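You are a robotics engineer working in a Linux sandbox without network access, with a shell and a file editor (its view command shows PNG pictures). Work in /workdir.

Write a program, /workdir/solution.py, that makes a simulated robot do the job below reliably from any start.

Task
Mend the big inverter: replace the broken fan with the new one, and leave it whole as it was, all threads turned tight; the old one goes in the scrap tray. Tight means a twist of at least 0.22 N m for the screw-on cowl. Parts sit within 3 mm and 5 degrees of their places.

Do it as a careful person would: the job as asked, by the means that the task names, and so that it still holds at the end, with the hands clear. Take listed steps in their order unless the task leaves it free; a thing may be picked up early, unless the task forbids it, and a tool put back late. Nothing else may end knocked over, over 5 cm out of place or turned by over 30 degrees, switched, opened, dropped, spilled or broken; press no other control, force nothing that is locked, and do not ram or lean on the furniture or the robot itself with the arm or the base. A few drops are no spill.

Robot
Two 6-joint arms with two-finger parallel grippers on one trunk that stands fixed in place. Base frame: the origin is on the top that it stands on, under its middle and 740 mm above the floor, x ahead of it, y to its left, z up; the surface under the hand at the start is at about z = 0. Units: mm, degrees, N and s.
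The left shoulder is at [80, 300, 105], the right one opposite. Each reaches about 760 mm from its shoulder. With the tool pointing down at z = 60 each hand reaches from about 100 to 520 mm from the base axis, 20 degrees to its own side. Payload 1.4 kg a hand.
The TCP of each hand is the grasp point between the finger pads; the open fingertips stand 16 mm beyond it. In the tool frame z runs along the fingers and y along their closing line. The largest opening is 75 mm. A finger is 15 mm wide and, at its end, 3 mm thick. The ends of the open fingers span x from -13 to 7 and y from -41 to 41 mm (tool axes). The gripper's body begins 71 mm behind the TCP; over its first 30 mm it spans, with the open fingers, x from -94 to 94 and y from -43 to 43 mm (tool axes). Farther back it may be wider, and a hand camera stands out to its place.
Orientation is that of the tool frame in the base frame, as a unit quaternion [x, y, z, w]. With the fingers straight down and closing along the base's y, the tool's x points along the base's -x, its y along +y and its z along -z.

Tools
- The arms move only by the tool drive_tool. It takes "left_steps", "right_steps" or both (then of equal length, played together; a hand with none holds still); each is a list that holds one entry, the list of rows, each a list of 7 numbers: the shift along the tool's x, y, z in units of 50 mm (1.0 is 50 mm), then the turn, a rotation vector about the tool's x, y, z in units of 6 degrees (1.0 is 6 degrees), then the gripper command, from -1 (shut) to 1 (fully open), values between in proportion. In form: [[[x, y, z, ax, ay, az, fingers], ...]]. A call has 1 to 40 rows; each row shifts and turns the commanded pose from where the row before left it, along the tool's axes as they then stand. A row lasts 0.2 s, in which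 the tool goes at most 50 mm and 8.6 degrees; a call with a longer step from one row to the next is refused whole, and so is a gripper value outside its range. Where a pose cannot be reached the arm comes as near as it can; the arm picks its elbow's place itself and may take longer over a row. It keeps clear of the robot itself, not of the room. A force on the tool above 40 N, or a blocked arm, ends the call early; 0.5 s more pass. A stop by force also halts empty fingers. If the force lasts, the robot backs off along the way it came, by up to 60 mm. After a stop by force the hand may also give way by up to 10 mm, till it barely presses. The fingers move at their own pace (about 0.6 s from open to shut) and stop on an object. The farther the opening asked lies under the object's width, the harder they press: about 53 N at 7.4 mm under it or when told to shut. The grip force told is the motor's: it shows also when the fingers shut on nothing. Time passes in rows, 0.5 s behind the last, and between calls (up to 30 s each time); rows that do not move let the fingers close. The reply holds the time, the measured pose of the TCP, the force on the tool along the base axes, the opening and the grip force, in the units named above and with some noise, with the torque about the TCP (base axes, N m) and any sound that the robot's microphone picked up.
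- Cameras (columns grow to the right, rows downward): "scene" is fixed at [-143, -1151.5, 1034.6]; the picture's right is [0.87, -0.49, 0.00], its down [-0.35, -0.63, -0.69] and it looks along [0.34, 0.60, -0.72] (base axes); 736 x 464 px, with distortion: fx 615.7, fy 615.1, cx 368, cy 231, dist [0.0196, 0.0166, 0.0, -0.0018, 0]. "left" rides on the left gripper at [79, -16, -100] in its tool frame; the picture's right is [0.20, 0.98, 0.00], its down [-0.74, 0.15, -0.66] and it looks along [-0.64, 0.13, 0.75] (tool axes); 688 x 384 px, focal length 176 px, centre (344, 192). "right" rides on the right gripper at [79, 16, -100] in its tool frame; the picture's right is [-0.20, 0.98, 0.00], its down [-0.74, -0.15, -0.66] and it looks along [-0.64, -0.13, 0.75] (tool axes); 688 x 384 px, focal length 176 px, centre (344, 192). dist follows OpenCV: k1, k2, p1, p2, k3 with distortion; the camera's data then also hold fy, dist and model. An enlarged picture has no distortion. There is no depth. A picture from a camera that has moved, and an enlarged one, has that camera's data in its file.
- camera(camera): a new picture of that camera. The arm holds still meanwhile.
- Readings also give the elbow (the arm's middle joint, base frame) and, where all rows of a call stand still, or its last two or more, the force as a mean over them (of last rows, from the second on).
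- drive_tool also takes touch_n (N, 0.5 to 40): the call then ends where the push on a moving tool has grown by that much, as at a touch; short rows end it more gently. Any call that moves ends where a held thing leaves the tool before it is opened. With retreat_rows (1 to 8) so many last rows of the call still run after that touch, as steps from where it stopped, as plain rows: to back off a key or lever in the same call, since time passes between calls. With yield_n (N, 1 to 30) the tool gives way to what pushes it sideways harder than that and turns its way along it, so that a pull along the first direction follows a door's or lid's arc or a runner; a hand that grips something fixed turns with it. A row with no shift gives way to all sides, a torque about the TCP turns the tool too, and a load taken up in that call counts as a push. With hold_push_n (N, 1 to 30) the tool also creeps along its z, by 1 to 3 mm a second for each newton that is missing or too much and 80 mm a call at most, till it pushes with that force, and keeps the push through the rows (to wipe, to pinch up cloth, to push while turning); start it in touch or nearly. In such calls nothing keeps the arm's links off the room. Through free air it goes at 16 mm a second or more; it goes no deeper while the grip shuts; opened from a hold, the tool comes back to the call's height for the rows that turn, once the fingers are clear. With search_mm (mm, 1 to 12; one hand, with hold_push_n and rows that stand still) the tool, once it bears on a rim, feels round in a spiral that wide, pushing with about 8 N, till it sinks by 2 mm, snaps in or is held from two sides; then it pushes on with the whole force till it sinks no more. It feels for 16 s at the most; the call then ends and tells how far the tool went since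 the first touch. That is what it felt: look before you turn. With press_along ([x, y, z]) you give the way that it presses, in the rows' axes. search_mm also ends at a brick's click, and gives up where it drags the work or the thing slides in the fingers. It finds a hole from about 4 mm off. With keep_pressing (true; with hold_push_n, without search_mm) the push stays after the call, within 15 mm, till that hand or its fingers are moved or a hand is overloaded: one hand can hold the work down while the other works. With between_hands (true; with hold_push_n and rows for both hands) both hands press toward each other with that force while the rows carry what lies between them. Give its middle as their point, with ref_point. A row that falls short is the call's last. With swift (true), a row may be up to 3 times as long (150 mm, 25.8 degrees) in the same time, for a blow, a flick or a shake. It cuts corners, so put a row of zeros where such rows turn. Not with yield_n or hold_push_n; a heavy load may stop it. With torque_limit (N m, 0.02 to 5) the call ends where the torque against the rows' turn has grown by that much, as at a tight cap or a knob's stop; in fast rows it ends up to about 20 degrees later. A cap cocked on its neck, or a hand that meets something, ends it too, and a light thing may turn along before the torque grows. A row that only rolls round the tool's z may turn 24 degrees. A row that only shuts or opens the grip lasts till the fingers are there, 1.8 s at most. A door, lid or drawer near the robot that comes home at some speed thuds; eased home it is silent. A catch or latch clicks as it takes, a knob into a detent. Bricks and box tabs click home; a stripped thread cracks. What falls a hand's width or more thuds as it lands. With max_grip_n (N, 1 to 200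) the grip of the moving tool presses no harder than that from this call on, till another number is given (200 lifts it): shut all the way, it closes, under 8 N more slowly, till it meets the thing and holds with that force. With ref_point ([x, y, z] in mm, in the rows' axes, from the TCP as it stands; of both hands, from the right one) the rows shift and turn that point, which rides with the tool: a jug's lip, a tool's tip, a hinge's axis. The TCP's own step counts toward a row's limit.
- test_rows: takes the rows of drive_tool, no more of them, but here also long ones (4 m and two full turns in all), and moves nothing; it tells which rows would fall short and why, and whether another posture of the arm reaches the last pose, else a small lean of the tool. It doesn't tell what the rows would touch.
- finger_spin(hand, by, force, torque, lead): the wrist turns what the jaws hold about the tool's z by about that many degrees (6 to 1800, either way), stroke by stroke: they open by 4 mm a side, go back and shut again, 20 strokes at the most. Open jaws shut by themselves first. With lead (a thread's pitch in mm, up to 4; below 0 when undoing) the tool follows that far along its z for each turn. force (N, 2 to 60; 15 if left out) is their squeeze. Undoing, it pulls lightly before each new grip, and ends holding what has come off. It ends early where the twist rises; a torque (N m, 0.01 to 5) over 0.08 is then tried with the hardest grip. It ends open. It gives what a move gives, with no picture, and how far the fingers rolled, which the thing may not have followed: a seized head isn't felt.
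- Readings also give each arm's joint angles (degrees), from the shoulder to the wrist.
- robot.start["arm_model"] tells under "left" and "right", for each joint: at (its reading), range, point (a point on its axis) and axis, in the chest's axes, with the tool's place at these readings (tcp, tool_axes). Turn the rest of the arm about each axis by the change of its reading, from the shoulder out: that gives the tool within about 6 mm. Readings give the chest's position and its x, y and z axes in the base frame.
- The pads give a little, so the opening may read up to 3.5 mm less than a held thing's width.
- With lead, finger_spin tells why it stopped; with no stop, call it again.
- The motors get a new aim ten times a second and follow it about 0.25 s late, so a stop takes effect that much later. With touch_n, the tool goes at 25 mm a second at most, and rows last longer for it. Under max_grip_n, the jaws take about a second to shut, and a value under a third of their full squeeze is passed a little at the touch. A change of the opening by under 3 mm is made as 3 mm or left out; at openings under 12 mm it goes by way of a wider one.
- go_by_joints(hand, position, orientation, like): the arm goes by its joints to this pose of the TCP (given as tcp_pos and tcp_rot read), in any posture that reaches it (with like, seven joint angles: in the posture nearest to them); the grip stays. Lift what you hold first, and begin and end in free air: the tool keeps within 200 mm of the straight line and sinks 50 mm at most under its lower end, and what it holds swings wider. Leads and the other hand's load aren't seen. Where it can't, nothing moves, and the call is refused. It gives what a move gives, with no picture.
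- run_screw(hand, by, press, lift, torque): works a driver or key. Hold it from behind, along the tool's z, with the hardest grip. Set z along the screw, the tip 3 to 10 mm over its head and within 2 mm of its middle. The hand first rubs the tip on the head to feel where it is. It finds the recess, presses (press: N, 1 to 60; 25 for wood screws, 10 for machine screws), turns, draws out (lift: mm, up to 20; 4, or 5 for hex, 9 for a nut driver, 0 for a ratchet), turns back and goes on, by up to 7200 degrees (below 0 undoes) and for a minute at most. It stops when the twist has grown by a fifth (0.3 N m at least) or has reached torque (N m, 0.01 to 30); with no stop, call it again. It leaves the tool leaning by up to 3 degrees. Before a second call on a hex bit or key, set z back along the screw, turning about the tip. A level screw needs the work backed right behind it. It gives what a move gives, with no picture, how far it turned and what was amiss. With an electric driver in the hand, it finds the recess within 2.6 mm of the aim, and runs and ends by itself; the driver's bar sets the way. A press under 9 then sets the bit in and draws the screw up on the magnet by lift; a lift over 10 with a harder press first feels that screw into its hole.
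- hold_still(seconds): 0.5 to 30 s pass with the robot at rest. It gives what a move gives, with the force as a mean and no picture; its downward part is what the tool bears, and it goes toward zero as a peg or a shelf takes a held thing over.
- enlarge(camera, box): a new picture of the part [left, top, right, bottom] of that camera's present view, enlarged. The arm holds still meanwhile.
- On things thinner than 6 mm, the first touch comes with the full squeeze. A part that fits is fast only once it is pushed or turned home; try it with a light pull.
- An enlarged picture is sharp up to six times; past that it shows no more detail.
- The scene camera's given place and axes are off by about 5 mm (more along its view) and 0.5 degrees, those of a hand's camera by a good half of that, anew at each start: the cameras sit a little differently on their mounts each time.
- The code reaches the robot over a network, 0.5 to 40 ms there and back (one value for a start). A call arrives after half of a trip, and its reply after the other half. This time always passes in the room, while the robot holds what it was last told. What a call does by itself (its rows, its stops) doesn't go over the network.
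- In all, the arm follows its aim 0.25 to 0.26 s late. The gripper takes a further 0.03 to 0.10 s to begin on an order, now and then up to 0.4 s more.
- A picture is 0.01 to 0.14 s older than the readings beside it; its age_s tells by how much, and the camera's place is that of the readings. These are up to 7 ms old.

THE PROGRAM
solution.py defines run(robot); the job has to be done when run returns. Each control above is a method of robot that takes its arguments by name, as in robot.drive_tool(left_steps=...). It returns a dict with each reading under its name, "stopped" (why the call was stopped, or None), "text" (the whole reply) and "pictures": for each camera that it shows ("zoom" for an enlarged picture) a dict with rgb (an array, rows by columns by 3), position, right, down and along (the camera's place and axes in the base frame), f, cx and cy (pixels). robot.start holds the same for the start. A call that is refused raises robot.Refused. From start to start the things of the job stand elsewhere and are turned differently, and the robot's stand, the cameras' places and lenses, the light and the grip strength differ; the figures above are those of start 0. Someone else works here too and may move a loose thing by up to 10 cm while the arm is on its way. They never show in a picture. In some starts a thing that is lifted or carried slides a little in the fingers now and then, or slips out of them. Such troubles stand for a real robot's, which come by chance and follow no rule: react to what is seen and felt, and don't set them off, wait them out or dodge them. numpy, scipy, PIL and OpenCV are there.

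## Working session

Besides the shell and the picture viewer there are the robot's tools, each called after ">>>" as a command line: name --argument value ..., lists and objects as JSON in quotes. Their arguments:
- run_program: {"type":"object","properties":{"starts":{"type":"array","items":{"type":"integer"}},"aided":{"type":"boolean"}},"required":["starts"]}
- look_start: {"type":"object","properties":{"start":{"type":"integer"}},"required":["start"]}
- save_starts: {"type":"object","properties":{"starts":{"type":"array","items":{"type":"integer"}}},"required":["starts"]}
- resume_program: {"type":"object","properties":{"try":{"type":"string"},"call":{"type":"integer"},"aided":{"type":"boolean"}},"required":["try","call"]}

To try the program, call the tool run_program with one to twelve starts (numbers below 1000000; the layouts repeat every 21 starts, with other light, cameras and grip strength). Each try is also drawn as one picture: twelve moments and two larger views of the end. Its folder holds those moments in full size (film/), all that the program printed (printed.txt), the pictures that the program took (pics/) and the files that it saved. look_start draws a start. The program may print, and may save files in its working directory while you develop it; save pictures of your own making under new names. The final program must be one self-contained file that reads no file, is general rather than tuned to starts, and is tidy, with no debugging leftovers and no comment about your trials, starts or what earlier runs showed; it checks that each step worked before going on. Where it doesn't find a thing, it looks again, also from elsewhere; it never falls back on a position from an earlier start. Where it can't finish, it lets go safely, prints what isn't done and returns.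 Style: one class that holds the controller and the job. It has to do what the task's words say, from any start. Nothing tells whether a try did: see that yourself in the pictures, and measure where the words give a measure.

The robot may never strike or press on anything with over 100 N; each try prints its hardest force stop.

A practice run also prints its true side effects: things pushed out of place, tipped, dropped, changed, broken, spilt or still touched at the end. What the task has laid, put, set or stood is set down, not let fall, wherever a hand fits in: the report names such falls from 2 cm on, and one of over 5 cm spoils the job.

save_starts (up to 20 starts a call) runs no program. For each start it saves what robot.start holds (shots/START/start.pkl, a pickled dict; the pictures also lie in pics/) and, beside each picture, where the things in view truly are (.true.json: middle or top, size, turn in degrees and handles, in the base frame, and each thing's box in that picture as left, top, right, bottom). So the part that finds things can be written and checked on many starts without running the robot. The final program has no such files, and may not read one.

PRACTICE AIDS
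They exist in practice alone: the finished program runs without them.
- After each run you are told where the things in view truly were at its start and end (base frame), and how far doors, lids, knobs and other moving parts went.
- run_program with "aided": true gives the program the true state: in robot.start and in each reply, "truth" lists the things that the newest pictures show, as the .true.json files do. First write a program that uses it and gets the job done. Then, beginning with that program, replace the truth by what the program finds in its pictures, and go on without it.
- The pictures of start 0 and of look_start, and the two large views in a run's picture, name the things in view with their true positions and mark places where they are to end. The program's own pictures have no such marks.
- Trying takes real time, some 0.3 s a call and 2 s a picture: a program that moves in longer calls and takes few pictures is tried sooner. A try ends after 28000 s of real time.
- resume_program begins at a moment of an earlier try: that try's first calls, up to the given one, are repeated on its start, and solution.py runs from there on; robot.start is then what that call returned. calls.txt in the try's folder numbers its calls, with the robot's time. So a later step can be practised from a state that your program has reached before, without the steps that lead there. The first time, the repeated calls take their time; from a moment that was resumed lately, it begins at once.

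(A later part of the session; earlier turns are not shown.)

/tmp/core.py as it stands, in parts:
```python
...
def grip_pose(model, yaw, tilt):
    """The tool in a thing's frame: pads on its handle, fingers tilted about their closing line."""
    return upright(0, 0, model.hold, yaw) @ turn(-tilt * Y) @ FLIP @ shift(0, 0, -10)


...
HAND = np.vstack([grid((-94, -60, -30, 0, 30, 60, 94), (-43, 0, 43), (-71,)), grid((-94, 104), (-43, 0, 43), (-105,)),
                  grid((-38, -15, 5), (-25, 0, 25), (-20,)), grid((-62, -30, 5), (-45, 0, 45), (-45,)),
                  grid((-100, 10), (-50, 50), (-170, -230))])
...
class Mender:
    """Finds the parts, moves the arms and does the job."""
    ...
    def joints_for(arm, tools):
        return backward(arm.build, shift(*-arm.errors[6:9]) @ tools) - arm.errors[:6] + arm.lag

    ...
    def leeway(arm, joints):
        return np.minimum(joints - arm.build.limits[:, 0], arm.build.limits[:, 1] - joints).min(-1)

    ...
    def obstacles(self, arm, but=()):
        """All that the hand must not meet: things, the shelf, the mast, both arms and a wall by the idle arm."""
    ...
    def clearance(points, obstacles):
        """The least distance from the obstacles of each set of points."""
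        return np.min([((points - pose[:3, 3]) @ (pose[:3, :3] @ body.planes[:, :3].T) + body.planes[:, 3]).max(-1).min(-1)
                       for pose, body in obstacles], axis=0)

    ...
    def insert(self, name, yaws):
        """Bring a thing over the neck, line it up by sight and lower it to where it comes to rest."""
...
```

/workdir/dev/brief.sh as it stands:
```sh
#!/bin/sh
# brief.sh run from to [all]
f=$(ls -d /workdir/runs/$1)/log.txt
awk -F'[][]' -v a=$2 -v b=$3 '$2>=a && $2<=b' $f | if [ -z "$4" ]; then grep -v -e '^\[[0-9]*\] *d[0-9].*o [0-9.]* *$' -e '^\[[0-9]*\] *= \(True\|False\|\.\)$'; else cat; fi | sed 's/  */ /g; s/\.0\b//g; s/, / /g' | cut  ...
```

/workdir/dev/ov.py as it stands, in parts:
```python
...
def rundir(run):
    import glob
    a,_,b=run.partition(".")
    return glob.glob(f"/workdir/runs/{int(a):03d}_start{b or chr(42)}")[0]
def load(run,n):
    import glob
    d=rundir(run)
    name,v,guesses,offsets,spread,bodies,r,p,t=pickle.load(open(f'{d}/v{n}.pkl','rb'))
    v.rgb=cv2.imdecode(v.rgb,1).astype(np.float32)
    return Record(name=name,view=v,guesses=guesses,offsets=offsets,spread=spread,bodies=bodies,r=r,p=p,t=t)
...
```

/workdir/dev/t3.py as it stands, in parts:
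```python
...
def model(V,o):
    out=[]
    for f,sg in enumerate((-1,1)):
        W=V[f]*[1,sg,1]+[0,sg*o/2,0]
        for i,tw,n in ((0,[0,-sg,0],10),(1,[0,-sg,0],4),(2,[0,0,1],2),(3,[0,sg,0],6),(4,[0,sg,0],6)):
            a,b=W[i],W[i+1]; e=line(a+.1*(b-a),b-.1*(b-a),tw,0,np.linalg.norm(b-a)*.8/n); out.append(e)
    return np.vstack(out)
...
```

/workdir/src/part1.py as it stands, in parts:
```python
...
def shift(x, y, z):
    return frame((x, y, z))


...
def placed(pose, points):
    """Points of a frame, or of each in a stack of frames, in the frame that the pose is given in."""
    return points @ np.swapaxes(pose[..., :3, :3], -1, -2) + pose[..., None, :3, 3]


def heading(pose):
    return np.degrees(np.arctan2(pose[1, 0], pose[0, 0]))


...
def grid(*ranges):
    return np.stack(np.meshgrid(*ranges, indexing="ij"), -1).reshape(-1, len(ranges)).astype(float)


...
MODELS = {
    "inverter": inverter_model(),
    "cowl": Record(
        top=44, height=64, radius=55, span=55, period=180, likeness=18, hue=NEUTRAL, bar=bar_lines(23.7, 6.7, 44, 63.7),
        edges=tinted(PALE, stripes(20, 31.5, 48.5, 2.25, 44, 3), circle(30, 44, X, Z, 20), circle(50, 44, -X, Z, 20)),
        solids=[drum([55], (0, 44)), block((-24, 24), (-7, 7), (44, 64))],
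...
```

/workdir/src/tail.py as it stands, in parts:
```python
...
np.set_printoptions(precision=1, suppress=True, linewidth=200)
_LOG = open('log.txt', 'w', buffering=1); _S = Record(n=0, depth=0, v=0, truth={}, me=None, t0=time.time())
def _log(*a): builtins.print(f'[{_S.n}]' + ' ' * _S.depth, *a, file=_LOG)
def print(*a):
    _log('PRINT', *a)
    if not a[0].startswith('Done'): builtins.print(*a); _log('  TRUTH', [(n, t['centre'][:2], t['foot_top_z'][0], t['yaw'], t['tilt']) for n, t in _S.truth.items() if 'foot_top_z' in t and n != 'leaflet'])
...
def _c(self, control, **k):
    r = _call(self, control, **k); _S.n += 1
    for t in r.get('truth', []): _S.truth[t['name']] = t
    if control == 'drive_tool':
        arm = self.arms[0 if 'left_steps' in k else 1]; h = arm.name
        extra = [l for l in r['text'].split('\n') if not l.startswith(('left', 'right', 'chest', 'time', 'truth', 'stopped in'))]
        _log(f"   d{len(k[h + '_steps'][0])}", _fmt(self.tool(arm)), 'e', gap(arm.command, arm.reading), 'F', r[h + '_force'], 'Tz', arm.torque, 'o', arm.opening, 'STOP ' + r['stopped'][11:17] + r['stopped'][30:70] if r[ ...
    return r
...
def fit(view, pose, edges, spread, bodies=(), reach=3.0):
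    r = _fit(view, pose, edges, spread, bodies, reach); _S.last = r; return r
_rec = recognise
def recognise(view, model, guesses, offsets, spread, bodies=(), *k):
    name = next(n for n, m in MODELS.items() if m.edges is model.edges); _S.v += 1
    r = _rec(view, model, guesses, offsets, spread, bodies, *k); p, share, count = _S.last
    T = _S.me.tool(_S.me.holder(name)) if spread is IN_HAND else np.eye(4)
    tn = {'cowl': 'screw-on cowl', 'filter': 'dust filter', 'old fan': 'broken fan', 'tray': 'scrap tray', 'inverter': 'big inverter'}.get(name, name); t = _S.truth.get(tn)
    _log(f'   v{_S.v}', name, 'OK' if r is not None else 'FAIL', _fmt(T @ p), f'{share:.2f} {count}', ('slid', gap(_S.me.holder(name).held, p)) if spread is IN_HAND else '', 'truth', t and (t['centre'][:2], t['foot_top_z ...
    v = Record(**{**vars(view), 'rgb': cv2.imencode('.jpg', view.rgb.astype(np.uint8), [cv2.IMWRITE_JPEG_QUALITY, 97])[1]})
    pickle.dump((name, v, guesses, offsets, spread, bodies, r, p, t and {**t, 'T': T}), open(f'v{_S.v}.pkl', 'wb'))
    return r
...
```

>>> run_program --starts '[4,5,6,7,9,10,11,12]' --aided true

```text
start 4: the program ran to its end; ended at 566 s after 438 calls; force stops 0; side effects: none; picture: runs/021_start4/film.png
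truly, at the start (base frame, mm): big inverter middle [324.0, -163.0, 49.0], turned -51.0 degrees; new fan middle [132.0, 170.0, 21.0], turned -113.0 degrees; screw-on cowl middle [352.0, -197.0, 118.0], turned -51.0 degrees; mend scrap top [334.0, -570.0, 4.0], turned -99.0 degrees; leaflet middle [654.0, -164.0, 203.0], turned -87.0 degrees; scrap tray middle [334.0, -570.0, 15.0], turned -99.0 degrees
truly, at the end (base frame, mm): big inverter middle [324.0, -163.0, 49.0], turned -51.0 degrees; screw-on cowl middle [352.0, -197.0, 118.0], turned -81.0 degrees; broken fan middle [333.0, -570.0, 25.0], turned -39.0 degrees; mend scrap top [334.0, -570.0, 4.0], turned -99.0 degrees; scrap tray middle [334.0, -570.0, 15.0], turned -99.0 degrees; leaflet middle [654.0, -164.0, 203.0], turned -87.0 degrees

start 5: the program ran to its end; ended at 540 s after 446 calls; force stops 0; side effects: none; picture: runs/021_start5/film.png
truly, at the start (base frame, mm): big inverter middle [356.0, -313.0, 49.0], turned -137.0 degrees; new fan middle [307.0, -90.0, 21.0], turned 26.0 degrees; screw-on cowl middle [323.0, -344.0, 118.0], turned -129.0 degrees; mend scrap top [273.0, -618.0, 4.0], turned -114.0 degrees; leaflet middle [648.0, -319.0, 203.0], turned -89.0 degrees; scrap tray middle [273.0, -618.0, 15.0], turned -114.0 degrees
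truly, at the end (base frame, mm): big inverter middle [356.0, -313.0, 49.0], turned -137.0 degrees; new fan middle [323.0, -344.0, 76.0], turned 44.0 degrees; screw-on cowl middle [323.0, -344.0, 118.0], turned -92.0 degrees; broken fan middle [273.0, -618.0, 25.0], turned 126.0 degrees; mend scrap top [273.0, -618.0, 4.0], turned -114.0 degrees; leaflet middle [648.0, -319.0, 203.0], turned -89.0 degrees; scrap tray middle [273.0, -618.0, 15.0], turned -114.0 degrees

start 6: the program ran to its end; ended at 558 s after 443 calls; force stops 0; side effects: none; picture: runs/021_start6/film.png
truly, at the start (base frame, mm): big inverter middle [344.0, -263.0, 49.0], turned -73.0 degrees; new fan middle [334.0, -36.0, 21.0], turned -41.0 degrees; screw-on cowl middle [357.0, -306.0, 118.0], turned -73.0 degrees; mend scrap top [256.0, -532.0, 4.0], turned -81.0 degrees; scrap tray middle [256.0, -532.0, 15.0], turned -81.0 degrees; leaflet middle [658.0, -331.0, 203.0], turned -92.0 degrees
truly, at the end (base frame, mm): big inverter middle [344.0, -263.0, 49.0], turned -73.0 degrees; new fan middle [357.0, -306.0, 76.0], turned -72.0 degrees; screw-on cowl middle [357.0, -306.0, 118.0], turned -135.0 degrees; broken fan middle [257.0, -533.0, 25.0], turned -141.0 degrees; mend scrap top [256.0, -532.0, 4.0], turned -81.0 degrees; scrap tray middle [256.0, -532.0, 15.0], turned -81.0 degrees; leaflet middle [658.0, -331.0, 203.0], turned -92.0 degrees

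start 7: the program ran to its end; ended at 541 s after 406 calls; force stops 0; side effects: none; picture: runs/021_start7/film.png
truly, at the start (base frame, mm): big inverter middle [323.0, -196.0, 49.0], turned -158.0 degrees; new fan middle [133.0, 89.0, 21.0], turned -63.0 degrees; screw-on cowl middle [282.0, -213.0, 118.0], turned -154.0 degrees; leaflet middle [657.0, -190.0, 203.0], turned -91.0 degrees; scrap tray middle [210.0, -457.0, 15.0], turned -124.0 degrees
truly, at the end (base frame, mm): big inverter middle [323.0, -196.0, 49.0], turned -157.0 degrees; screw-on cowl middle [282.0, -213.0, 118.0], turned -157.0 degrees; broken fan middle [209.0, -455.0, 25.0], turned 116.0 degrees; mend scrap top [210.0, -457.0, 4.0], turned -124.0 degrees; scrap tray middle [210.0, -457.0, 15.0], turned -124.0 degrees; leaflet middle [657.0, -190.0, 203.0], turned -91.0 degrees

start 9: the program ran to its end; ended at 595 s after 470 calls; force stops 0; side effects: none; picture: runs/021_start9/film.png
truly, at the start (base frame, mm): big inverter middle [344.0, -149.0, 49.0], turned -96.0 degrees; new fan middle [99.0, 9.0, 21.0], turned 87.0 degrees; screw-on cowl middle [339.0, -194.0, 118.0], turned -88.0 degrees; mend scrap top [297.0, -566.0, 4.0], turned -53.0 degrees; scrap tray middle [297.0, -566.0, 15.0], turned -53.0 degrees; leaflet middle [645.0, -235.0, 203.0], turned -93.0 degrees
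truly, at the end (base frame, mm): big inverter middle [344.0, -149.0, 49.0], turned -96.0 degrees; dust filter middle [341.0, -193.0, 102.0], turned -96.0 degrees; new fan middle [339.0, -194.0, 76.0], turned -96.0 degrees; screw-on cowl middle [339.0, -194.0, 118.0], turned -66.0 degrees; broken fan middle [295.0, -566.0, 25.0], turned -144.0 degrees; mend scrap top [297.0, -566.0, 4.0], turned -53.0 degrees; scrap tray middle [297.0, -566.0, 15.0], turned -53.0 degrees; leaflet middle [645.0, -235.0, 203.0], turned -93.0 degrees

start 10: the program ran to its end; ended at 291 s after 230 calls; force stops 0; side effects: none; picture: runs/021_start10/film.png
truly, at the start (base frame, mm): big inverter middle [277.0, -156.0, 49.0], turned -162.0 degrees; new fan middle [299.0, 188.0, 21.0], turned -85.0 degrees; screw-on cowl middle [234.0, -170.0, 118.0], turned -162.0 degrees; mend scrap top [422.0, -478.0, 4.0], turned -72.0 degrees; scrap tray middle [422.0, -478.0, 15.0], turned -72.0 degrees; leaflet middle [646.0, -137.0, 203.0], turned -89.0 degrees
truly, at the end (base frame, mm): big inverter middle [277.0, -156.0, 49.0], turned -162.0 degrees; dust filter middle [256.0, -343.0, 17.0], turned 120.0 degrees; new fan middle [299.0, 188.0, 21.0], turned -85.0 degrees; screw-on cowl middle [231.0, 27.0, 32.0], turned -120.0 degrees; broken fan middle [421.0, -477.0, 25.0], turned 138.0 degrees; mend scrap top [422.0, -478.0, 4.0], turned -72.0 degrees; scrap tray middle [422.0, -478.0, 15.0], turned -72.0 degrees; leaflet middle [646.0, -137.0, 203.0], turned -89.0 degrees
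Setback: the right hand fell short.
Setback: the right hand fell short.
Setback: the right hand fell short.
Not done: fit the new fan, put the filter back, screw the cowl on tight.

start 11: the program ran to its end; ended at 376 s after 302 calls; force stops 0; side effects: none; picture: runs/021_start11/film.png
truly, at the start (base frame, mm): big inverter middle [402.0, 321.0, 49.0], turned -89.0 degrees; new fan middle [190.0, 200.0, 21.0], turned 48.0 degrees; screw-on cowl middle [403.0, 276.0, 118.0], turned -89.0 degrees; mend scrap top [414.0, -150.0, 4.0], turned -72.0 degrees; scrap tray middle [414.0, -150.0, 15.0], turned -72.0 degrees
truly, at the end (base frame, mm): big inverter middle [402.0, 321.0, 49.0], turned -89.0 degrees; dust filter middle [230.0, 398.0, 17.0], turned -60.0 degrees; new fan middle [190.0, 200.0, 21.0], turned 48.0 degrees; screw-on cowl middle [382.0, 75.0, 32.0], turned -30.0 degrees; broken fan middle [404.0, 551.0, 21.0], turned -59.0 degrees; mend scrap top [414.0, -150.0, 4.0], turned -72.0 degrees; scrap tray middle [414.0, -150.0, 15.0], turned -72.0 degrees; leaflet middle [650.0, 179.0, 203.0], turned -89.0 degrees
Setback: the cowl slipped out of the hand.
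Setback: the grip did not suit the goal.
Setback: something is in the way of the old fan.
Setback: something is in the way of the old fan.
Not done: scrap the old fan, fit the new fan, put the filter back, screw the cowl on tight.

start 12: the program ran to its end; ended at 285 s after 235 calls; force stops 0; side effects: none; picture: runs/021_start12/film.png
truly, at the start (base frame, mm): big inverter middle [359.0, -201.0, 49.0], turned -92.0 degrees; new fan middle [121.0, -170.0, 21.0], turned 103.0 degrees; screw-on cowl middle [358.0, -246.0, 118.0], turned -92.0 degrees; mend scrap top [296.0, -593.0, 4.0], turned -76.0 degrees; scrap tray middle [296.0, -593.0, 15.0], turned -76.0 degrees
truly, at the end (base frame, mm): big inverter middle [359.0, -201.0, 49.0], turned -92.0 degrees; dust filter middle [186.0, -73.0, 17.0], turned -30.0 degrees; new fan middle [121.0, -170.0, 21.0], turned 103.0 degrees; screw-on cowl middle [432.0, -446.0, 32.0], turned -120.0 degrees; broken fan middle [297.0, -590.0, 25.0], turned -136.0 degrees; mend scrap top [296.0, -593.0, 4.0], turned -76.0 degrees; scrap tray middle [296.0, -593.0, 15.0], turned -76.0 degrees; leaflet middle [654.0, -362.0, 203.0], turned -90.0 degrees
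Setback: no grip on the new fan is within reach.
Setback: no grip on the new fan is within reach.
Setback: no grip on the new fan is within reach.
Not done: fit the new fan, put the filter back, screw the cowl on tight.
```

```bash
cd /workdir; dev/brief.sh 021_start10 205 222 all | cut -c1-150; echo; dev/brief.sh 021_start11 125 302 | grep -v -e look -e check_load -e STOP -e clasp | sed 's/(.slid.*\])) //' | cut -c1-250 | head -90
```

```text
[205] d6 <423 -477.4 83.8 y-41.6 l11.3> e [ 2.6 -1.1 -2.7 -0.1 -0.3 -0.1] F [1 -0.1 -3] Tz -0.01 o 26.9 
[205] look right old fan
[206] v34 old fan OK <420.3 -478.4 6.5 y138.3 l1.1> 0.91 92 truth ([421 -477] 4 138 0)
[206] = True
[206] PRINT Done: scrap the old fan.
[206] STEP fit_new_fan real 352s
[206] insert new fan ((0 0) (180 0))
[206] fetch new fan .
[206] plan new fan ((<236.3 -168 58.3 y-162.5 l0.2> 0) (<236.3 -168 58.3 y17.5 l0.2> 0))
[206] = (right <5 -0 44.2 y180 l30> None)
[207] d1 <422.1 -476.9 85.7 y-41.6 l11.1> e [ 1.8 -0.5 -0.8 -0. -0.1 -0.1] F [-2.2 0.7 -2.1] Tz -0.01 o 30 
[207] travel right <294.8 195.8 76.2 y95.7 l30>
[208] d3 <424 -477.8 125 y-41.7 l11.7> e [ 1.8 -1. -0.6 -0.3 -0.5 -0. ] F [-7.3 3.4 -3.6] Tz 0.05 o 30 
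[209] d31 <303.2 196.9 131.8 y95.2 l32.5> e [ 6.1 2.3 6.2 0.8 -0.7 -1. ] F [-3.8 -7.4 -2.6] Tz -0.09 o 30 
[210] d2 <295.2 191.7 120 y95.5 l30.4> e [-0.2 -3.6 -5.9 -1.4 0.6 -0.2] F [-2.2 -1.3 -1.1] Tz -0.07 o 30 
[211] d1 <294.8 195.5 125.2 y96.4 l31.6> e [-0.7 0.1 -0.5 -0.2 -0.1 0.3] F [3.9 5.9 1.6] Tz -0.06 o 30 
[212] d4 <294.2 195.6 117.9 y96.4 l31.3> e [-0.5 -0.2 41.9 1.4 -0.7 0.2] F [5.6 8.8 2.9] Tz -0.04 o 30 
[213] d6 <294.3 195.8 117.8 y96.4 l31.3> e [ 1.2 -0.8 41.8 1.3 -0.7 -0.1] F [5.4 8.7 2.6] Tz -0.01 o 30 
[214] d6 <294.2 195.8 117.8 y96.4 l31.3> e [ 1.1 -0.8 41.8 1.3 -0.7 -0.1] F [4.5 8.2 3.4] Tz -0.04 o 30 
[215] d6 <294.2 195.8 117.8 y96.4 l31.3> e [ 1.1 -0.8 41.8 1.3 -0.7 -0.1] F [4.8 5.9 2.7] Tz -0.05 o 30 
[215] PRINT Setback: the right hand fell short.
[215] TRUTH [('big inverter' [277 -156] 0 -162 0) ('new fan' [299 188] 0 -85 0) ('screw-on cowl' [231 27] 0 -120 0) ('scrap tray' [422 -478] 0 -72 0) 
[215] insert new fan ((0 0) (180 0))
[215] fetch new fan .
[215] plan new fan ((<236.3 -168 58.3 y-162.5 l0.2> 0) (<236.3 -168 58.3 y17.5 l0.2> 0))
[215] = (right <5 -0 44.2 y180 l30> None)
[216] d1 <294.2 195.8 117.8 y96.4 l31.3> e [ 0. 0. -0. -0. -0. 0.] F [4.1 8 2.7] Tz -0.04 o 30 
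[216] travel right <294.8 195.8 76.2 y95.7 l30>
[217] d2 <294.1 195.8 117.9 y96.4 l31.3> e [-0.7 0. 0.2 0.5 -0.2 0.2] F [4.2 7 2.1] Tz -0.04 o 30 
[218] d3 <294.1 195.8 117.9 y96.4 l31.3> e [-0.7 -0.1 41.9 1.4 -0.6 0.3] F [3 6.8 2.2] Tz -0.02 o 30 
[219] d6 <294.1 195.8 117.9 y96.4 l31.3> e [ 0.8 -0.8 41.9 1.3 -0.7 -0. ] F [3.6 6.5 1.5] Tz -0.02 o 30 
[220] d6 <294.1 195.8 117.9 y96.4 l31.3> e [ 0.8 -0.7 41.9 1.3 -0.7 -0. ] F [3.7 6.2 0.9] Tz -0.01 o 30 
[221] d6 <294 195.8 118 y96.4 l31.3> e [ 0.8 -0.7 42. 1.3 -0.7 -0. ] F [2.6 6 2.6] Tz -0.07 o 30 
[221] PRINT Setback: the right hand fell short.
[221] TRUTH [('big inverter' [277 -156] 0 -162 0) ('new fan' [299 188] 0 -85 0) ('screw-on cowl' [231 27] 0 -120 0) ('scrap tray' [422 -478] 0 -72 0) 
[221] insert new fan ((0 0) (180 0))
[221] fetch new fan .
[221] plan new fan ((<236.3 -168 58.3 y-162.5 l0.2> 0) (<236.3 -168 58.3 y17.5 l0.2> 0))
[221] = (right <5 -0 44.2 y180 l30> None)
[222] d1 <294 195.8 118 y96.4 l31.3> e [ 0. 0. -0. -0. -0. 0.] F [3.8 5.5 2.3] Tz 0 o 30 
[222] travel right <294.8 195.8 76.2 y95.7 l30>

[125] travel left <409.6 276.2 184.9 y-52.2 l20>
[129] v24 cowl OK <406.6 268.2 95.3 y-34.4 l4.6> 0.81 116 truth ([407 272] 90 -52 5)
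[129] lower left <408.1 267.3 160.3 y-52.2 l15.5>
[134] = -1.01
[135] twist 92.81
[139] v25 cowl OK <420.3 270.2 141.3 y40 l2.5> 0.77 96 truth ([418 278] 138 40 3)
[139] set_down left .
[139] travel left <378 70.4 88.5 y-29.9 l19.8>
[143] v26 cowl OK <381.2 67.8 23.3 y-29.9 l0.3> 0.85 106 truth ([382 75] 20 -29 1)
[143] put left <380 69 0 y-30 l0>
[143] lower left <378 70.5 63.6 y-29.8 l19.9> 14
[149] = 1.70
[152] v27 cowl OK <381.6 66.6 2.4 y-12.2 l0.6> 0.83 122 truth ([382 75] 0 -30 0)
[152] PRINT Done: take the cowl off.
[152] STEP remove_filter real 277s
[152] inspect filter
[152] travel left <406.3 268.9 157 y-5.1 l12>
[156] v28 inverter OK <403.6 276.1 -0.1 y-89.4 l0.1> 0.29 24 truth ([402 321] 0 -89 0)
[157] v29 filter OK <407.2 270 86.2 y-88.7 l0.1> 0.88 119 truth ([405 276] 85 -88 0)
[157] = <-0.5 1.7 85.2 y0.5 l0.4>
[157] fetch filter .
[157] plan filter .
[157] = (left <-0 -1.7 39.8 y90 l10> None)
[158] travel left <405.6 269.9 158.1 y1.3 l9.9>
[161] v30 filter OK <406.5 269.4 85.7 y-88.8 l0.2> 0.91 122 truth ([405 276] 85 -88 0)
[163] lower left <404.9 269.4 125.6 y1.2 l9.8>
[168] = 1.34
[172] v31 filter OK <409.6 269 125.3 y-89.3 l5> 0.93 101 truth ([409 275] 120 -89 5)
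[172] set_down left .
[172] travel left <227.9 393.5 67.6 y30.1 l16.5>
[178] v32 filter OK <230 394.1 24.9 y-59.8 l0.2> 0.86 94 truth ([229 398] 22 -59 1)
[178] put left <230 394.4 0 y-60 l0>
[178] lower left <227.9 393.5 42.5 y30.1 l16.5> 14
[184] = 2.09
[187] v33 filter OK <231.3 394.1 2.3 y-0.3 l0.7> 0.90 133 truth ([230 398] 0 -60 0)
[187] PRINT Done: take the filter out.
[187] STEP scrap_old_fan real 317s
[187] inspect old fan
[187] travel left <405.7 269.4 150 y-5 l12>
[191] v34 inverter OK <405.2 274.6 0.5 y-88 l0.3> 0.28 45 truth ([402 321] 0 -89 0)
[192] v35 old fan OK <405.3 269.6 56.1 y-89.3 l0.1> 0.94 75 truth ([403 276] 55 -89 0)
[192] = <-0.6 -0.4 55.8 y-0.2 l0.2>
[192] fetch old fan .
[192] plan old fan .
[192] = (left <-0 -5 44.2 y90 l30> None)
[193] travel left <400.3 269.7 132.2 y0.8 l30>
[199] v36 old fan OK <405.5 269.2 56.3 y-89.4 l0> 0.91 58 truth ([403 276] 55 -89 0)
[199] lower left <400.5 269.1 100.5 y0.6 l30>
[205] = -0.59
[207] d5 <402.7 268.9 109.1 y0.4 l30.4> e [ 1.4 0.8 -3.3 -0.1 -0.1 0.2] F [-2.2 -0.7 -4.1] Tz 0.06 o 35.1 ['heard: pop']
[209] v37 old fan OK <412.2 269.3 105.6 y-88.8 l1.8> 0.86 59 truth ([409 276] 103 -89 1)
[209] travel left <409.8 -125.2 92.4 y-38.8 l29.3>
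[214] v38 old fan OK <407.5 -125.2 43.5 y-128.2 l12.6> 0.38 28 truth ([411 -120] 37 -129 2)
[215] v39 tray FAIL <431.5 -156.1 6.1 y-60.5 l0.1> 0.22 11 truth ([414 -150] 0 -72 0)
[215] search tray
[215] scan left tray (0) <418 -142.1 0 y-68.2 l0>
[217] v40 tray FAIL <417.8 -189.5 -1 y17.6 l0.3> 0.31 15 truth ([414 -150] 0 -72 0)
[218] v41 tray FAIL <398 -116.4 4.7 y-71.7 l0> 0.32 12 truth ([414 -150] 0 -72 0)
[219] v42 tray FAIL <459.5 -797.6 -0 y92.2 l0.4> 0.26 19 truth ([414 -150] 0 -72 0)
[219] scan None tray (0) <418 -142.1 0 y-68.2 l0>
[221] v43 tray FAIL <342.7 -63.5 0.5 y50.7 l0> 0.14 10 truth ([414 -150] 0 -72 0)
[222] v44 tray FAIL <155.3 258 4 y89.3 l0.1> 0.30 19 truth ([414 -150] 0 -72 0)
[223] v45 tray FAIL <416.6 -4.3 1.1 y106.8 l0> 0.11 6 truth ([414 -150] 0 -72 0)
[223] scan right tray (0) <418 -142.1 0 y-68.2 l0>
[225] v46 tray OK <413.1 -145.4 4.4 y111.7 l2.4> 0.84 61 truth ([414 -150] 0 -72 0)
[225] travel left <409.4 -125.9 92.4 y-39.1 l29.1>
[229] v47 old fan OK <408.4 -125.1 47.1 y-127.9 l14> 0.43 32 truth ([413 -120] 42 -128 2)
[230] v48 tray OK <424.1 -157.9 4.9 y-61.7 l0.2> 0.31 15 truth ([414 -150] 0 -72 0)
[230] set_down left .
[230] travel left <377.1 542.3 68.4 y29.1 l29>
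[236] v49 old fan OK <380.3 542.5 22.5 y-60.8 l1.6> 0.94 67 truth ([378 547] 18 -61 2)
[236] put left <380 543.7 0 y-60 l0>
[236] lower left <376.8 542.2 45.2 y29.9 l30.6> 14
[242] = 3.87
[245] v50 old fan OK <382.9 547.2 3.5 y-60.1 l1.1> 0.90 88 truth ([380 550] 0 -59 0)
[245] PRINT Setback: the grip did not suit the goal.
[245] TRUTH [('big inverter' [402 321] 0 -89 0) ('new fan' [190 200] 0 48 0) ('screw-on cowl' [382 75] 0 -30 0) ('scrap tray' [414 -150] 0 -72 0) ('dust filter' [230 398] 0 -60 0) ('broken f
[245] fetch old fan .
[245] plan old fan .
[245] = (left <-0 -5 44.2 y90 l30> None)
[246] travel left <378.7 543.8 79.6 y29.3 l30.4>
[249] v51 old fan OK <382.6 547.1 2.6 y30.1 l0.9> 0.69 72 truth ([380 550] 0 -59 0)
[250] lower left <378.5 543.9 46.6 y29.4 l30.3>
[255] = -0.43
[259] v52 old fan OK <385.5 551.9 48.3 y-59.7 l2.1> 0.93 63 truth ([382 555] 44 -59 0)
[259] travel left <402.9 -138.8 100 y-43 l29.3>
[267] v53 old fan OK <401.8 -140.3 49.8 y-131.7 l14.7> 0.38 29 truth ([406 -135] 44 -132 1)
[268] v54 tray OK <410 -157.4 10.2 y-72.8 l0.2> 0.79 38 truth ([414 -150] 0 -72 0)
[268] put left <400.8 -144.9 11.4 y-132.8 l1.6>
[269] lower left <397.4 -140.3 57.2 y-43 l29.6> 14
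```

```bash
cd /workdir; dev/brief.sh 021_start11 113 124 all | grep -v -e look -e check_load -e clasp | sed 's/(.slid.*\])) //' | cut -c1-170; dev/brief.sh 021_start11 268 278 all | cut -c1-170; grep errors runs/021_start11/log.txt | tail -1 | cut -c1-250
cat > dev/st.py <<'E'
import sys,pickle,glob; sys.path.insert(0,'/workdir/dev')
from ov import *
np.set_printoptions(precision=1, suppress=True, linewidth=200)
def state(run,n=None):
    d=rundir(run); L=sorted(int(f.split('state')[-1][:-4]) for f in glob.glob(d+'/state*.pkl'))
    n=L[-1] if n is None else n
    m=Mender.__new__(Mender); vars(m).update(pickle.load(open(f'{d}/state{n}.pkl','rb'))); return m
E
python3 - <<'E'
import sys; sys.path.insert(0,'/workdir/dev')
from st import *
m=state('21.12'); name='new fan'; model=MODELS[name]; src=m.poses[name]; print(src[:3,3],heading(src))
print(m.arms[1].build.limits.T)
for arm in m.arms:
    ob=m.obstacles(arm,[name])
    for way in grid(model.grips,(-30,-15,0,15,30)):
        t=src@grip_pose(model,*way); j=m.joints_for(arm,t)[0]; jl=m.joints_for(arm,shift(0,0,50)@t)[0]
        if m.leeway(arm,j)>-3: print(arm.name,way,j,m.leeway(arm,j).round(),m.leeway(arm,jl).round(),m.clearance(placed(t,HAND),ob).round())
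E
```

```text
[113] d1 <402.5 268.1 157.2 y39.5 l19.5> e [ 0.1 -0. -0.2 -0. 0. -0. ] F [-0.3 0.2 -0.5] Tz -0.01 o 74.7 
[114] d26 <403 271.5 159.1 y-51 l19.9> e [ 0.5 0.5 1.2 -0. -0.2 0.9] F [-5.4 -0.4 -2.9] Tz 0.03 o 74.7 
[115] v22 cowl OK <404.9 269.6 90.8 y-140.6 l0.1> 0.90 114 truth ([403 276] 91 -140 0)
[115] = True
[116] d1 <401.8 272.5 156.6 y-51.4 l19.8> e [-1. 0.1 1. 0.2 0.1 -0.9] F [-1.1 0 1] Tz 0.05 o 74.7 
[117] d1 <401.9 272.9 156.2 y-51.6 l19.9> e [-0.9 0.6 0.5 0.2 -0.1 -0.9] F [6.4 -1.2 7.4] Tz -0.02 o 47.3 
[117] twist 92.57
[118] d16 <401.7 267.7 156.9 y39.2 l19.8> e [-0.8 -1.3 0.4 -0.2 0.1 -2.9] F [-3.9 0.9 1.6] Tz -0.09 o 47.3 
[118] = .
[119] d8 <402.4 267.2 170.1 y39.3 l20.1> e [ 0.7 -0.9 -0.9 -0.2 -0.4 -0.2] F [-3.6 0.1 -4.3] Tz 0.03 o 47.3 
[120] d4 <402.7 267 198.4 y39 l20.6> e [ 0.2 0.2 0.2 -0.2 -0.7 -0.4] F [-1.3 0.7 -0.3] Tz -0.02 o 0 STOP row 4 the held thing left the tool; the comman 
[120] find_fallen left
[121] d1 <402.7 267 198.4 y39 l20.6> e [-0. -0.1 0. -0. 0. -0. ] F [-0.1 -0.7 -0.6] Tz 0 o 75 
[122] d2 <405.9 266.5 212.9 y39.1 l21.1> e [ 3.3 -0.1 -0.5 -0.1 -0.7 -0. ] F [-6.2 0.5 -3.9] Tz 0.02 o 75 
[122] search cowl (0 88)
[122] scan left cowl (0 88) <407.5 269.1 0 y-51.4 l0>
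[124] v23 cowl OK <407.7 269.4 95.1 y-52.2 l4.7> 0.86 132 truth ([407 272] 90 -52 5)
[124] = True
[124] PRINT Setback: the cowl slipped out of the hand.
[124] TRUTH [('big inverter' [402 321] 0 -89 0) ('new fan' [190 200] 0 48 0) ('screw-on cowl' [407 272] 90 -52 5) ('scrap tray' [414 -150] 0 -72 0)]
[124] grip_cowl 1
[268] v54 tray OK <410 -157.4 10.2 y-72.8 l0.2> 0.79 38 truth ([414 -150] 0 -72 0)
[268] = True
[268] put left <400.8 -144.9 11.4 y-132.8 l1.6>
[269] d1 <398.2 -139 99.8 y-42.9 l29.6> e [ 0.3 0.9 0.2 0.2 -0.3 -0. ] F [6.8 -8.7 2.8] Tz 0.08 o 35 
[269] lower left <397.4 -140.3 57.2 y-43 l29.6> 14
[270] d2 <397.8 -140.8 95.4 y-43.2 l29.7> e [ 0.9 -0.1 0.3 -0.2 -0. -0.2] F [5.8 -8.9 0.9] Tz 0.08 o 35 
[271] d2 <397.4 -140.3 89.6 y-43.2 l29.7> e [-0. -0.1 -0.8 -0.2 -0. -0.3] F [7 -10.2 1.9] Tz 0.05 o 35 
[272] d2 <397.3 -139.9 86.9 y-43.2 l29.7> e [ 0. 0.5 1.2 -0.2 0. -0.2] F [6.8 -10.2 2.2] Tz 0 o 35 
[273] d2 <397.4 -139.9 81.4 y-43.2 l29.5> e [ 0. 0.5 0.4 -0. 0.1 -0.2] F [-1.4 -0.2 -2.9] Tz 0.04 o 35 
[274] d2 <398.2 -141.2 80.5 y-43.2 l29.8> e [ 0.7 -1. 4.3 -0.3 -0.1 -0.4] F [-4.8 5.3 -4] Tz 0.01 o 35 STOP row 2 the force on the tool changed by as much 
[274] = 23.30
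[275] d4 <399.2 -142.5 107.2 y-43.1 l30.4> e [ 1. -1.3 1.6 -0.4 -0.4 0.1] F [-6.9 9.5 -3.4] Tz 0.02 o 35 
[275] PRINT Setback: something is in the way of the old fan.
[275] TRUTH [('big inverter' [402 321] 0 -89 0) ('new fan' [190 200] 0 48 0) ('screw-on cowl' [382 75] 0 -30 0) ('scrap tray' [414 -150] 0 -72 0) ('dust filter' [230 398]
[275] travel left <397.4 -140.3 102.2 y-43 l29.6>
[276] d1 <398 -140.9 108.6 y-43.2 l29.9> e [ 0. -1. 1.4 -0.3 -0.2 -0.4] F [-6.7 7.6 -4] Tz -0.09 o 35 
[277] d1 <394.7 -136.7 98.4 y-43.3 l28.1> e [-3. 3.4 -3.7 1.1 1. -0.3] F [6.7 -7.7 0.6] Tz -0.04 o 35 
[278] d1 <397.5 -139.3 100.7 y-43.2 l29.4> e [-0.5 0.5 -1.5 0.1 0.2 -0.2] F [3.9 -4.5 -0.6] Tz -0.09 o 35 
[278] check_load left
[28]     errors [ 0.   0.2  0.1 -1.4  0.7  2.2 -4.7 -5.6  2.9 -0.3  2.   0.  -0.2  0.3 -0. ] tips [ 0.2 -2.3  9.5] rms [0.2, 0.3, 0.32, 0.12, 0.04, 0.14] <405.3 269.6 86.0 y-89.4 l0.0>
[ 134.8 -225.6    0. ] -75.37922765852205
[[-148.  -88.   26.  -88.    2. -118.]
 [ 148.  118.  175.   88.  178.  118.]]
left [ 0. 30.] [-82.5  41.2  69.2  39.8  86.3  -6.3] 43.0 32.0 -34.0
right [  0. -30.] [-21.5 -25.4 153.9  68.7  66.7  50.9] 19.0 5.0 -5.0
right [  0. -15.] [ -2.3 -39.7 152.2  70.5  76.2  73.5] 18.0 6.0 -4.0
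right [0. 0.] [ 25.3 -42.9 149.1  72.2  90.5 101.6] 16.0 5.0 -5.0
right [ 90. -30.] [ 30.5   6.2 130.2  71.1  82.7  14.8] 17.0 5.0 2.0
right [ 90. -15.] [ 33.6  -9.9 136.5  66.1  85.7  19.3] 22.0 9.0 -12.0
right [90.  0.] [ 39.2 -26.7 142.7  62.4  90.5  25.5] 26.0 13.0 -34.0
right [90. 15.] [ 49.8 -43.4 148.4  61.   99.1  35.2] 27.0 16.0 -35.0
right [90. 30.] [ 71.7 -56.1 152.9  64.2 115.3  54.1] 22.0 15.0 -41.0
right [180. -30.] [ 79.2   2.2 134.3  69.5 103.  -21.4] 18.0 6.0 3.0
right [180. -15.] [ 73.7 -13.8 139.4  65.8  98.2 -29.1] 22.0 9.0 -1.0
right [180.   0.] [ 64.2 -29.2 144.   63.7  90.5 -39.5] 24.0 12.0 -3.0
right [180.  15.] [ 47.5 -41.5 147.7  64.1  77.9 -55.3] 24.0 13.0 -4.0
right [180.  30.] [ 21.5 -44.7 150.   69.3  60.7 -81.2] 19.0 8.0 -2.0
right [270. -30.] [136.  -40.1 159.5  75.6 115.8 -53.9] 12.0 -1.0 -41.0
right [270. -15.] [103.4 -53.1 155.3  75.8 105.5 -90.3] 12.0 2.0 -35.0
```

```bash
cd /workdir; python3 - <<'E'
s=open('/workdir/src/tail.py').read()
s=s.replace("_S.last = r; return r","_S.fits.append(r); return r").replace("_S.v += 1\n","_S.v += 1; _S.fits = []\n").replace("p, share, count = _S.last","p, share, count = max(_S.fits[1::2], key=lambda f: f[1] * f[2] / (f[2] + 6))").replace("t0=time.time())","t0=time.time(), fits=[])")
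s=s.replace("'time', 'truth', 'stopped in'))]","'time', 'truth', 'stopped in')) or 'short' in l or 'reach' in l]")
open('/workdir/src/tail.py','w').write(s)
E
grep 'new fan' runs/021_start12/log.txt | head -4 | cut -c1-160;  python3 dev/ev.py all 21
```

```text
[34] search new fan
[34]  scan None new fan (0) None
[36]      v9 new fan FAIL <126.4 -159.3 -1.7 y12.2 l0.3> 0.36 47  truth ([121.0, -170.0], 0.0, 103.0, 0)
[37]      v10 new fan FAIL <138.1 580.9 2.0 y81.3 l0.0> 0.17 22  truth ([121.0, -170.0], 0.0, 103.0, 0)
cowl good 179 [0.71 0.8  0.89] none 2 0.3
    WRONG 1 21.4:55 0.83/110 d[-4,-9,8] y0 l0
cowl/hand good 7 [0.73 0.76 0.87] none 0 
filter good 35 [0.83 0.86 0.91] none 0 
filter/hand good 26 [0.83 0.86 0.87] none 0 
inverter good 42 [0.64 0.64 0.82] none 0 
    MISS 4 21.4:48 0.56/28 d[2,0,1] y0 l0 | 21.4:50 0.57/27 d[3,1,0] y1 l0 | 21.6:31 0.60/56 d[2,1,1] y1 l0 | 21.6:57 0.56/25 d[2,1,1] y1 l0
new fan good 15 [0.71 0.72 0.85] none 9 0.47
    WRONG 1 21.10:9 0.89/121 d[-6,11,5] y1 l0
    MISS 2 21.12:9 0.36/47 d[5,10,-1] y-1 l0 | 21.6:9 0.55/47 d[21,-7,0] y2 l1
new fan/hand good 7 [0.61 0.62 0.78] none 0 
    WRONG 3 21.5:63 0.65/65 d[2,1,1] y90 l1 | 21.7:36 0.84/84 d[2,7,5] y90 l2 | 21.7:37 0.73/73 d[2,3,1] y90 l0
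old fan good 26 [0.68 0.78 0.91] none 0 
old fan/hand good 13 [0.61 0.76 0.87] none 0 
    WRONG 7 21.10:31 0.95/83 d[3,1,2] y90 l1 | 21.10:32 0.83/72 d[-1,-1,2] y89 l1 | 21.4:31 0.90/78 d[2,-1,1] y-90 l0 | 21.5:44 0.88/75 d[3,1,3] y-89 l1 | 21.5:45 0.81/69 d[4,-3,7] y-89 l1 | 21.7:31 0.90/76 d[3,3,2] y90 l1 | 21.7:32 0.69/58 d[-2,0,3] y-90 l0
tray good 18 [0.66 0.74 0.91] none 8 0.42
    WRONG 5 21.11:56 0.88/43 d[-4,-9,9] y-1 l1 | 21.5:15 0.65/47 d[-28,-20,1] y-89 l1 | 21.7:8 0.74/53 d[-7,8,8] y0 l0 | 21.9:8 0.61/44 d[-10,-8,0] y90 l0 | 21.9:15 0.92/66 d[29,-113,-5] y-3 l0
    MISS 2 21.11:39 0.58/29 d[9,-6,5] y-0 l0 | 21.9:14 0.47/34 d[10,-9,15] y87 l1
43 s
```

```bash
cd /workdir; grep 'v[0-9]* new fan' runs/021_start12/log.txt | head -5 | cut -c1-160; grep 'v[0-9]* tray' runs/021_start9/log.txt | cut -c1-160; REDO=1 python3 dev/ov.py 21.12:9 21.12:12 21.6:9 21.5:15 21.9:14 21.9:15
```

```text
[36]      v9 new fan FAIL <126.4 -159.3 -1.7 y12.2 l0.3> 0.36 47  truth ([121.0, -170.0], 0.0, 103.0, 0)
[37]      v10 new fan FAIL <138.1 580.9 2.0 y81.3 l0.0> 0.17 22  truth ([121.0, -170.0], 0.0, 103.0, 0)
[38]      v11 new fan FAIL <155.6 689.1 -0.6 y81.4 l0.3> 0.18 24  truth ([121.0, -170.0], 0.0, 103.0, 0)
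[40]      v12 new fan FAIL <545.2 -44.2 0.9 y38.8 l0.4> 0.19 21  truth ([121.0, -170.0], 0.0, 103.0, 0)
[41]      v13 new fan FAIL <530.4 -575.9 1.7 y77.7 l0.1> 0.11 14  truth ([121.0, -170.0], 0.0, 103.0, 0)
[34]      v8 tray FAIL <287.5 -574.2 -0.0 y36.8 l0.1> 0.62 45  truth ([297.0, -566.0], 0.0, -53.0, 0)
[35]      v9 tray FAIL <405.4 316.4 0.7 y90.4 l0.1> 0.38 15  truth ([297.0, -566.0], 0.0, -53.0, 0)
[36]      v10 tray FAIL <147.7 -233.6 -0.5 y89.9 l0.0> 0.21 15  truth ([297.0, -566.0], 0.0, -53.0, 0)
[42]      v11 tray FAIL <171.1 413.7 -0.3 y74.6 l0.1> 0.11 8  truth ([297.0, -566.0], 0.0, -53.0, 0)
[43]      v12 tray FAIL <156.7 358.8 0.1 y92.1 l0.0> 0.25 18  truth ([297.0, -566.0], 0.0, -53.0, 0)
[44]      v13 tray FAIL <348.0 436.0 -0.1 y76.1 l0.0> 0.00 0  truth ([297.0, -566.0], 0.0, -53.0, 0)
[49]      v14 tray FAIL <287.1 -567.2 14.2 y127.3 l2.1> 0.40 29  truth ([297.0, -566.0], 0.0, -53.0, 0)
[50]      v15 tray OK <316.1 -672.1 -13.6 y36.6 l1.5> 0.68 49  truth ([297.0, -566.0], 0.0, -53.0, 0)
[205]     v40 tray FAIL <319.3 -661.5 -6.5 y-46.2 l0.0> 0.07 4  truth ([297.0, -566.0], 0.0, -53.0, 0)
[207]      v41 tray FAIL <322.1 -606.2 3.6 y-54.6 l0.1> 0.52 17  truth ([297.0, -566.0], 0.0, -53.0, 0)
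[208]      v42 tray FAIL <454.4 -670.8 1.0 y83.9 l0.1> 0.23 12  truth ([297.0, -566.0], 0.0, -53.0, 0)
[210]      v43 tray FAIL <288.7 -563.7 -0.9 y-53.4 l0.8> 0.66 44  truth ([297.0, -566.0], 0.0, -53.0, 0)
[211]      v44 tray FAIL <124.5 -589.6 -0.3 y92.1 l0.0> 0.28 20  truth ([297.0, -566.0], 0.0, -53.0, 0)
[212]      v45 tray FAIL <411.7 315.1 -4.6 y90.9 l1.3> 0.38 15  truth ([297.0, -566.0], 0.0, -53.0, 0)
[214]      v46 tray FAIL <415.7 492.8 3.9 y-37.3 l0.5> 0.03 2  truth ([297.0, -566.0], 0.0, -53.0, 0)
[220]      v47 tray FAIL <501.7 93.8 -0.7 y-56.2 l0.0> 0.60 12  truth ([297.0, -566.0], 0.0, -53.0, 0)
[221]      v48 tray FAIL <151.0 455.8 -0.9 y-8.0 l0.1> 0.05 3  truth ([297.0, -566.0], 0.0, -53.0, 0)
[222]      v49 tray FAIL <487.9 448.3 0.6 y63.1 l0.0> 0.09 4  truth ([297.0, -566.0], 0.0, -53.0, 0)
[226]      v50 tray OK <313.0 -595.2 15.7 y-57.7 l1.4> 0.79 52  truth ([297.0, -566.0], 0.0, -53.0, 0)
[232]     v52 tray FAIL <341.4 -633.5 4.1 y-54.4 l0.1> 0.30 14  truth ([297.0, -566.0], 0.0, -53.0, 0)
[234]      v53 tray OK <310.3 -590.0 3.9 y-54.5 l0.3> 0.65 20  truth ([297.0, -566.0], 0.0, -53.0, 0)
[238]     v55 tray OK <292.4 -566.2 4.0 y-54.4 l0.8> 0.98 56  truth ([297.0, -566.0], 0.0, -53.0, 0)
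```

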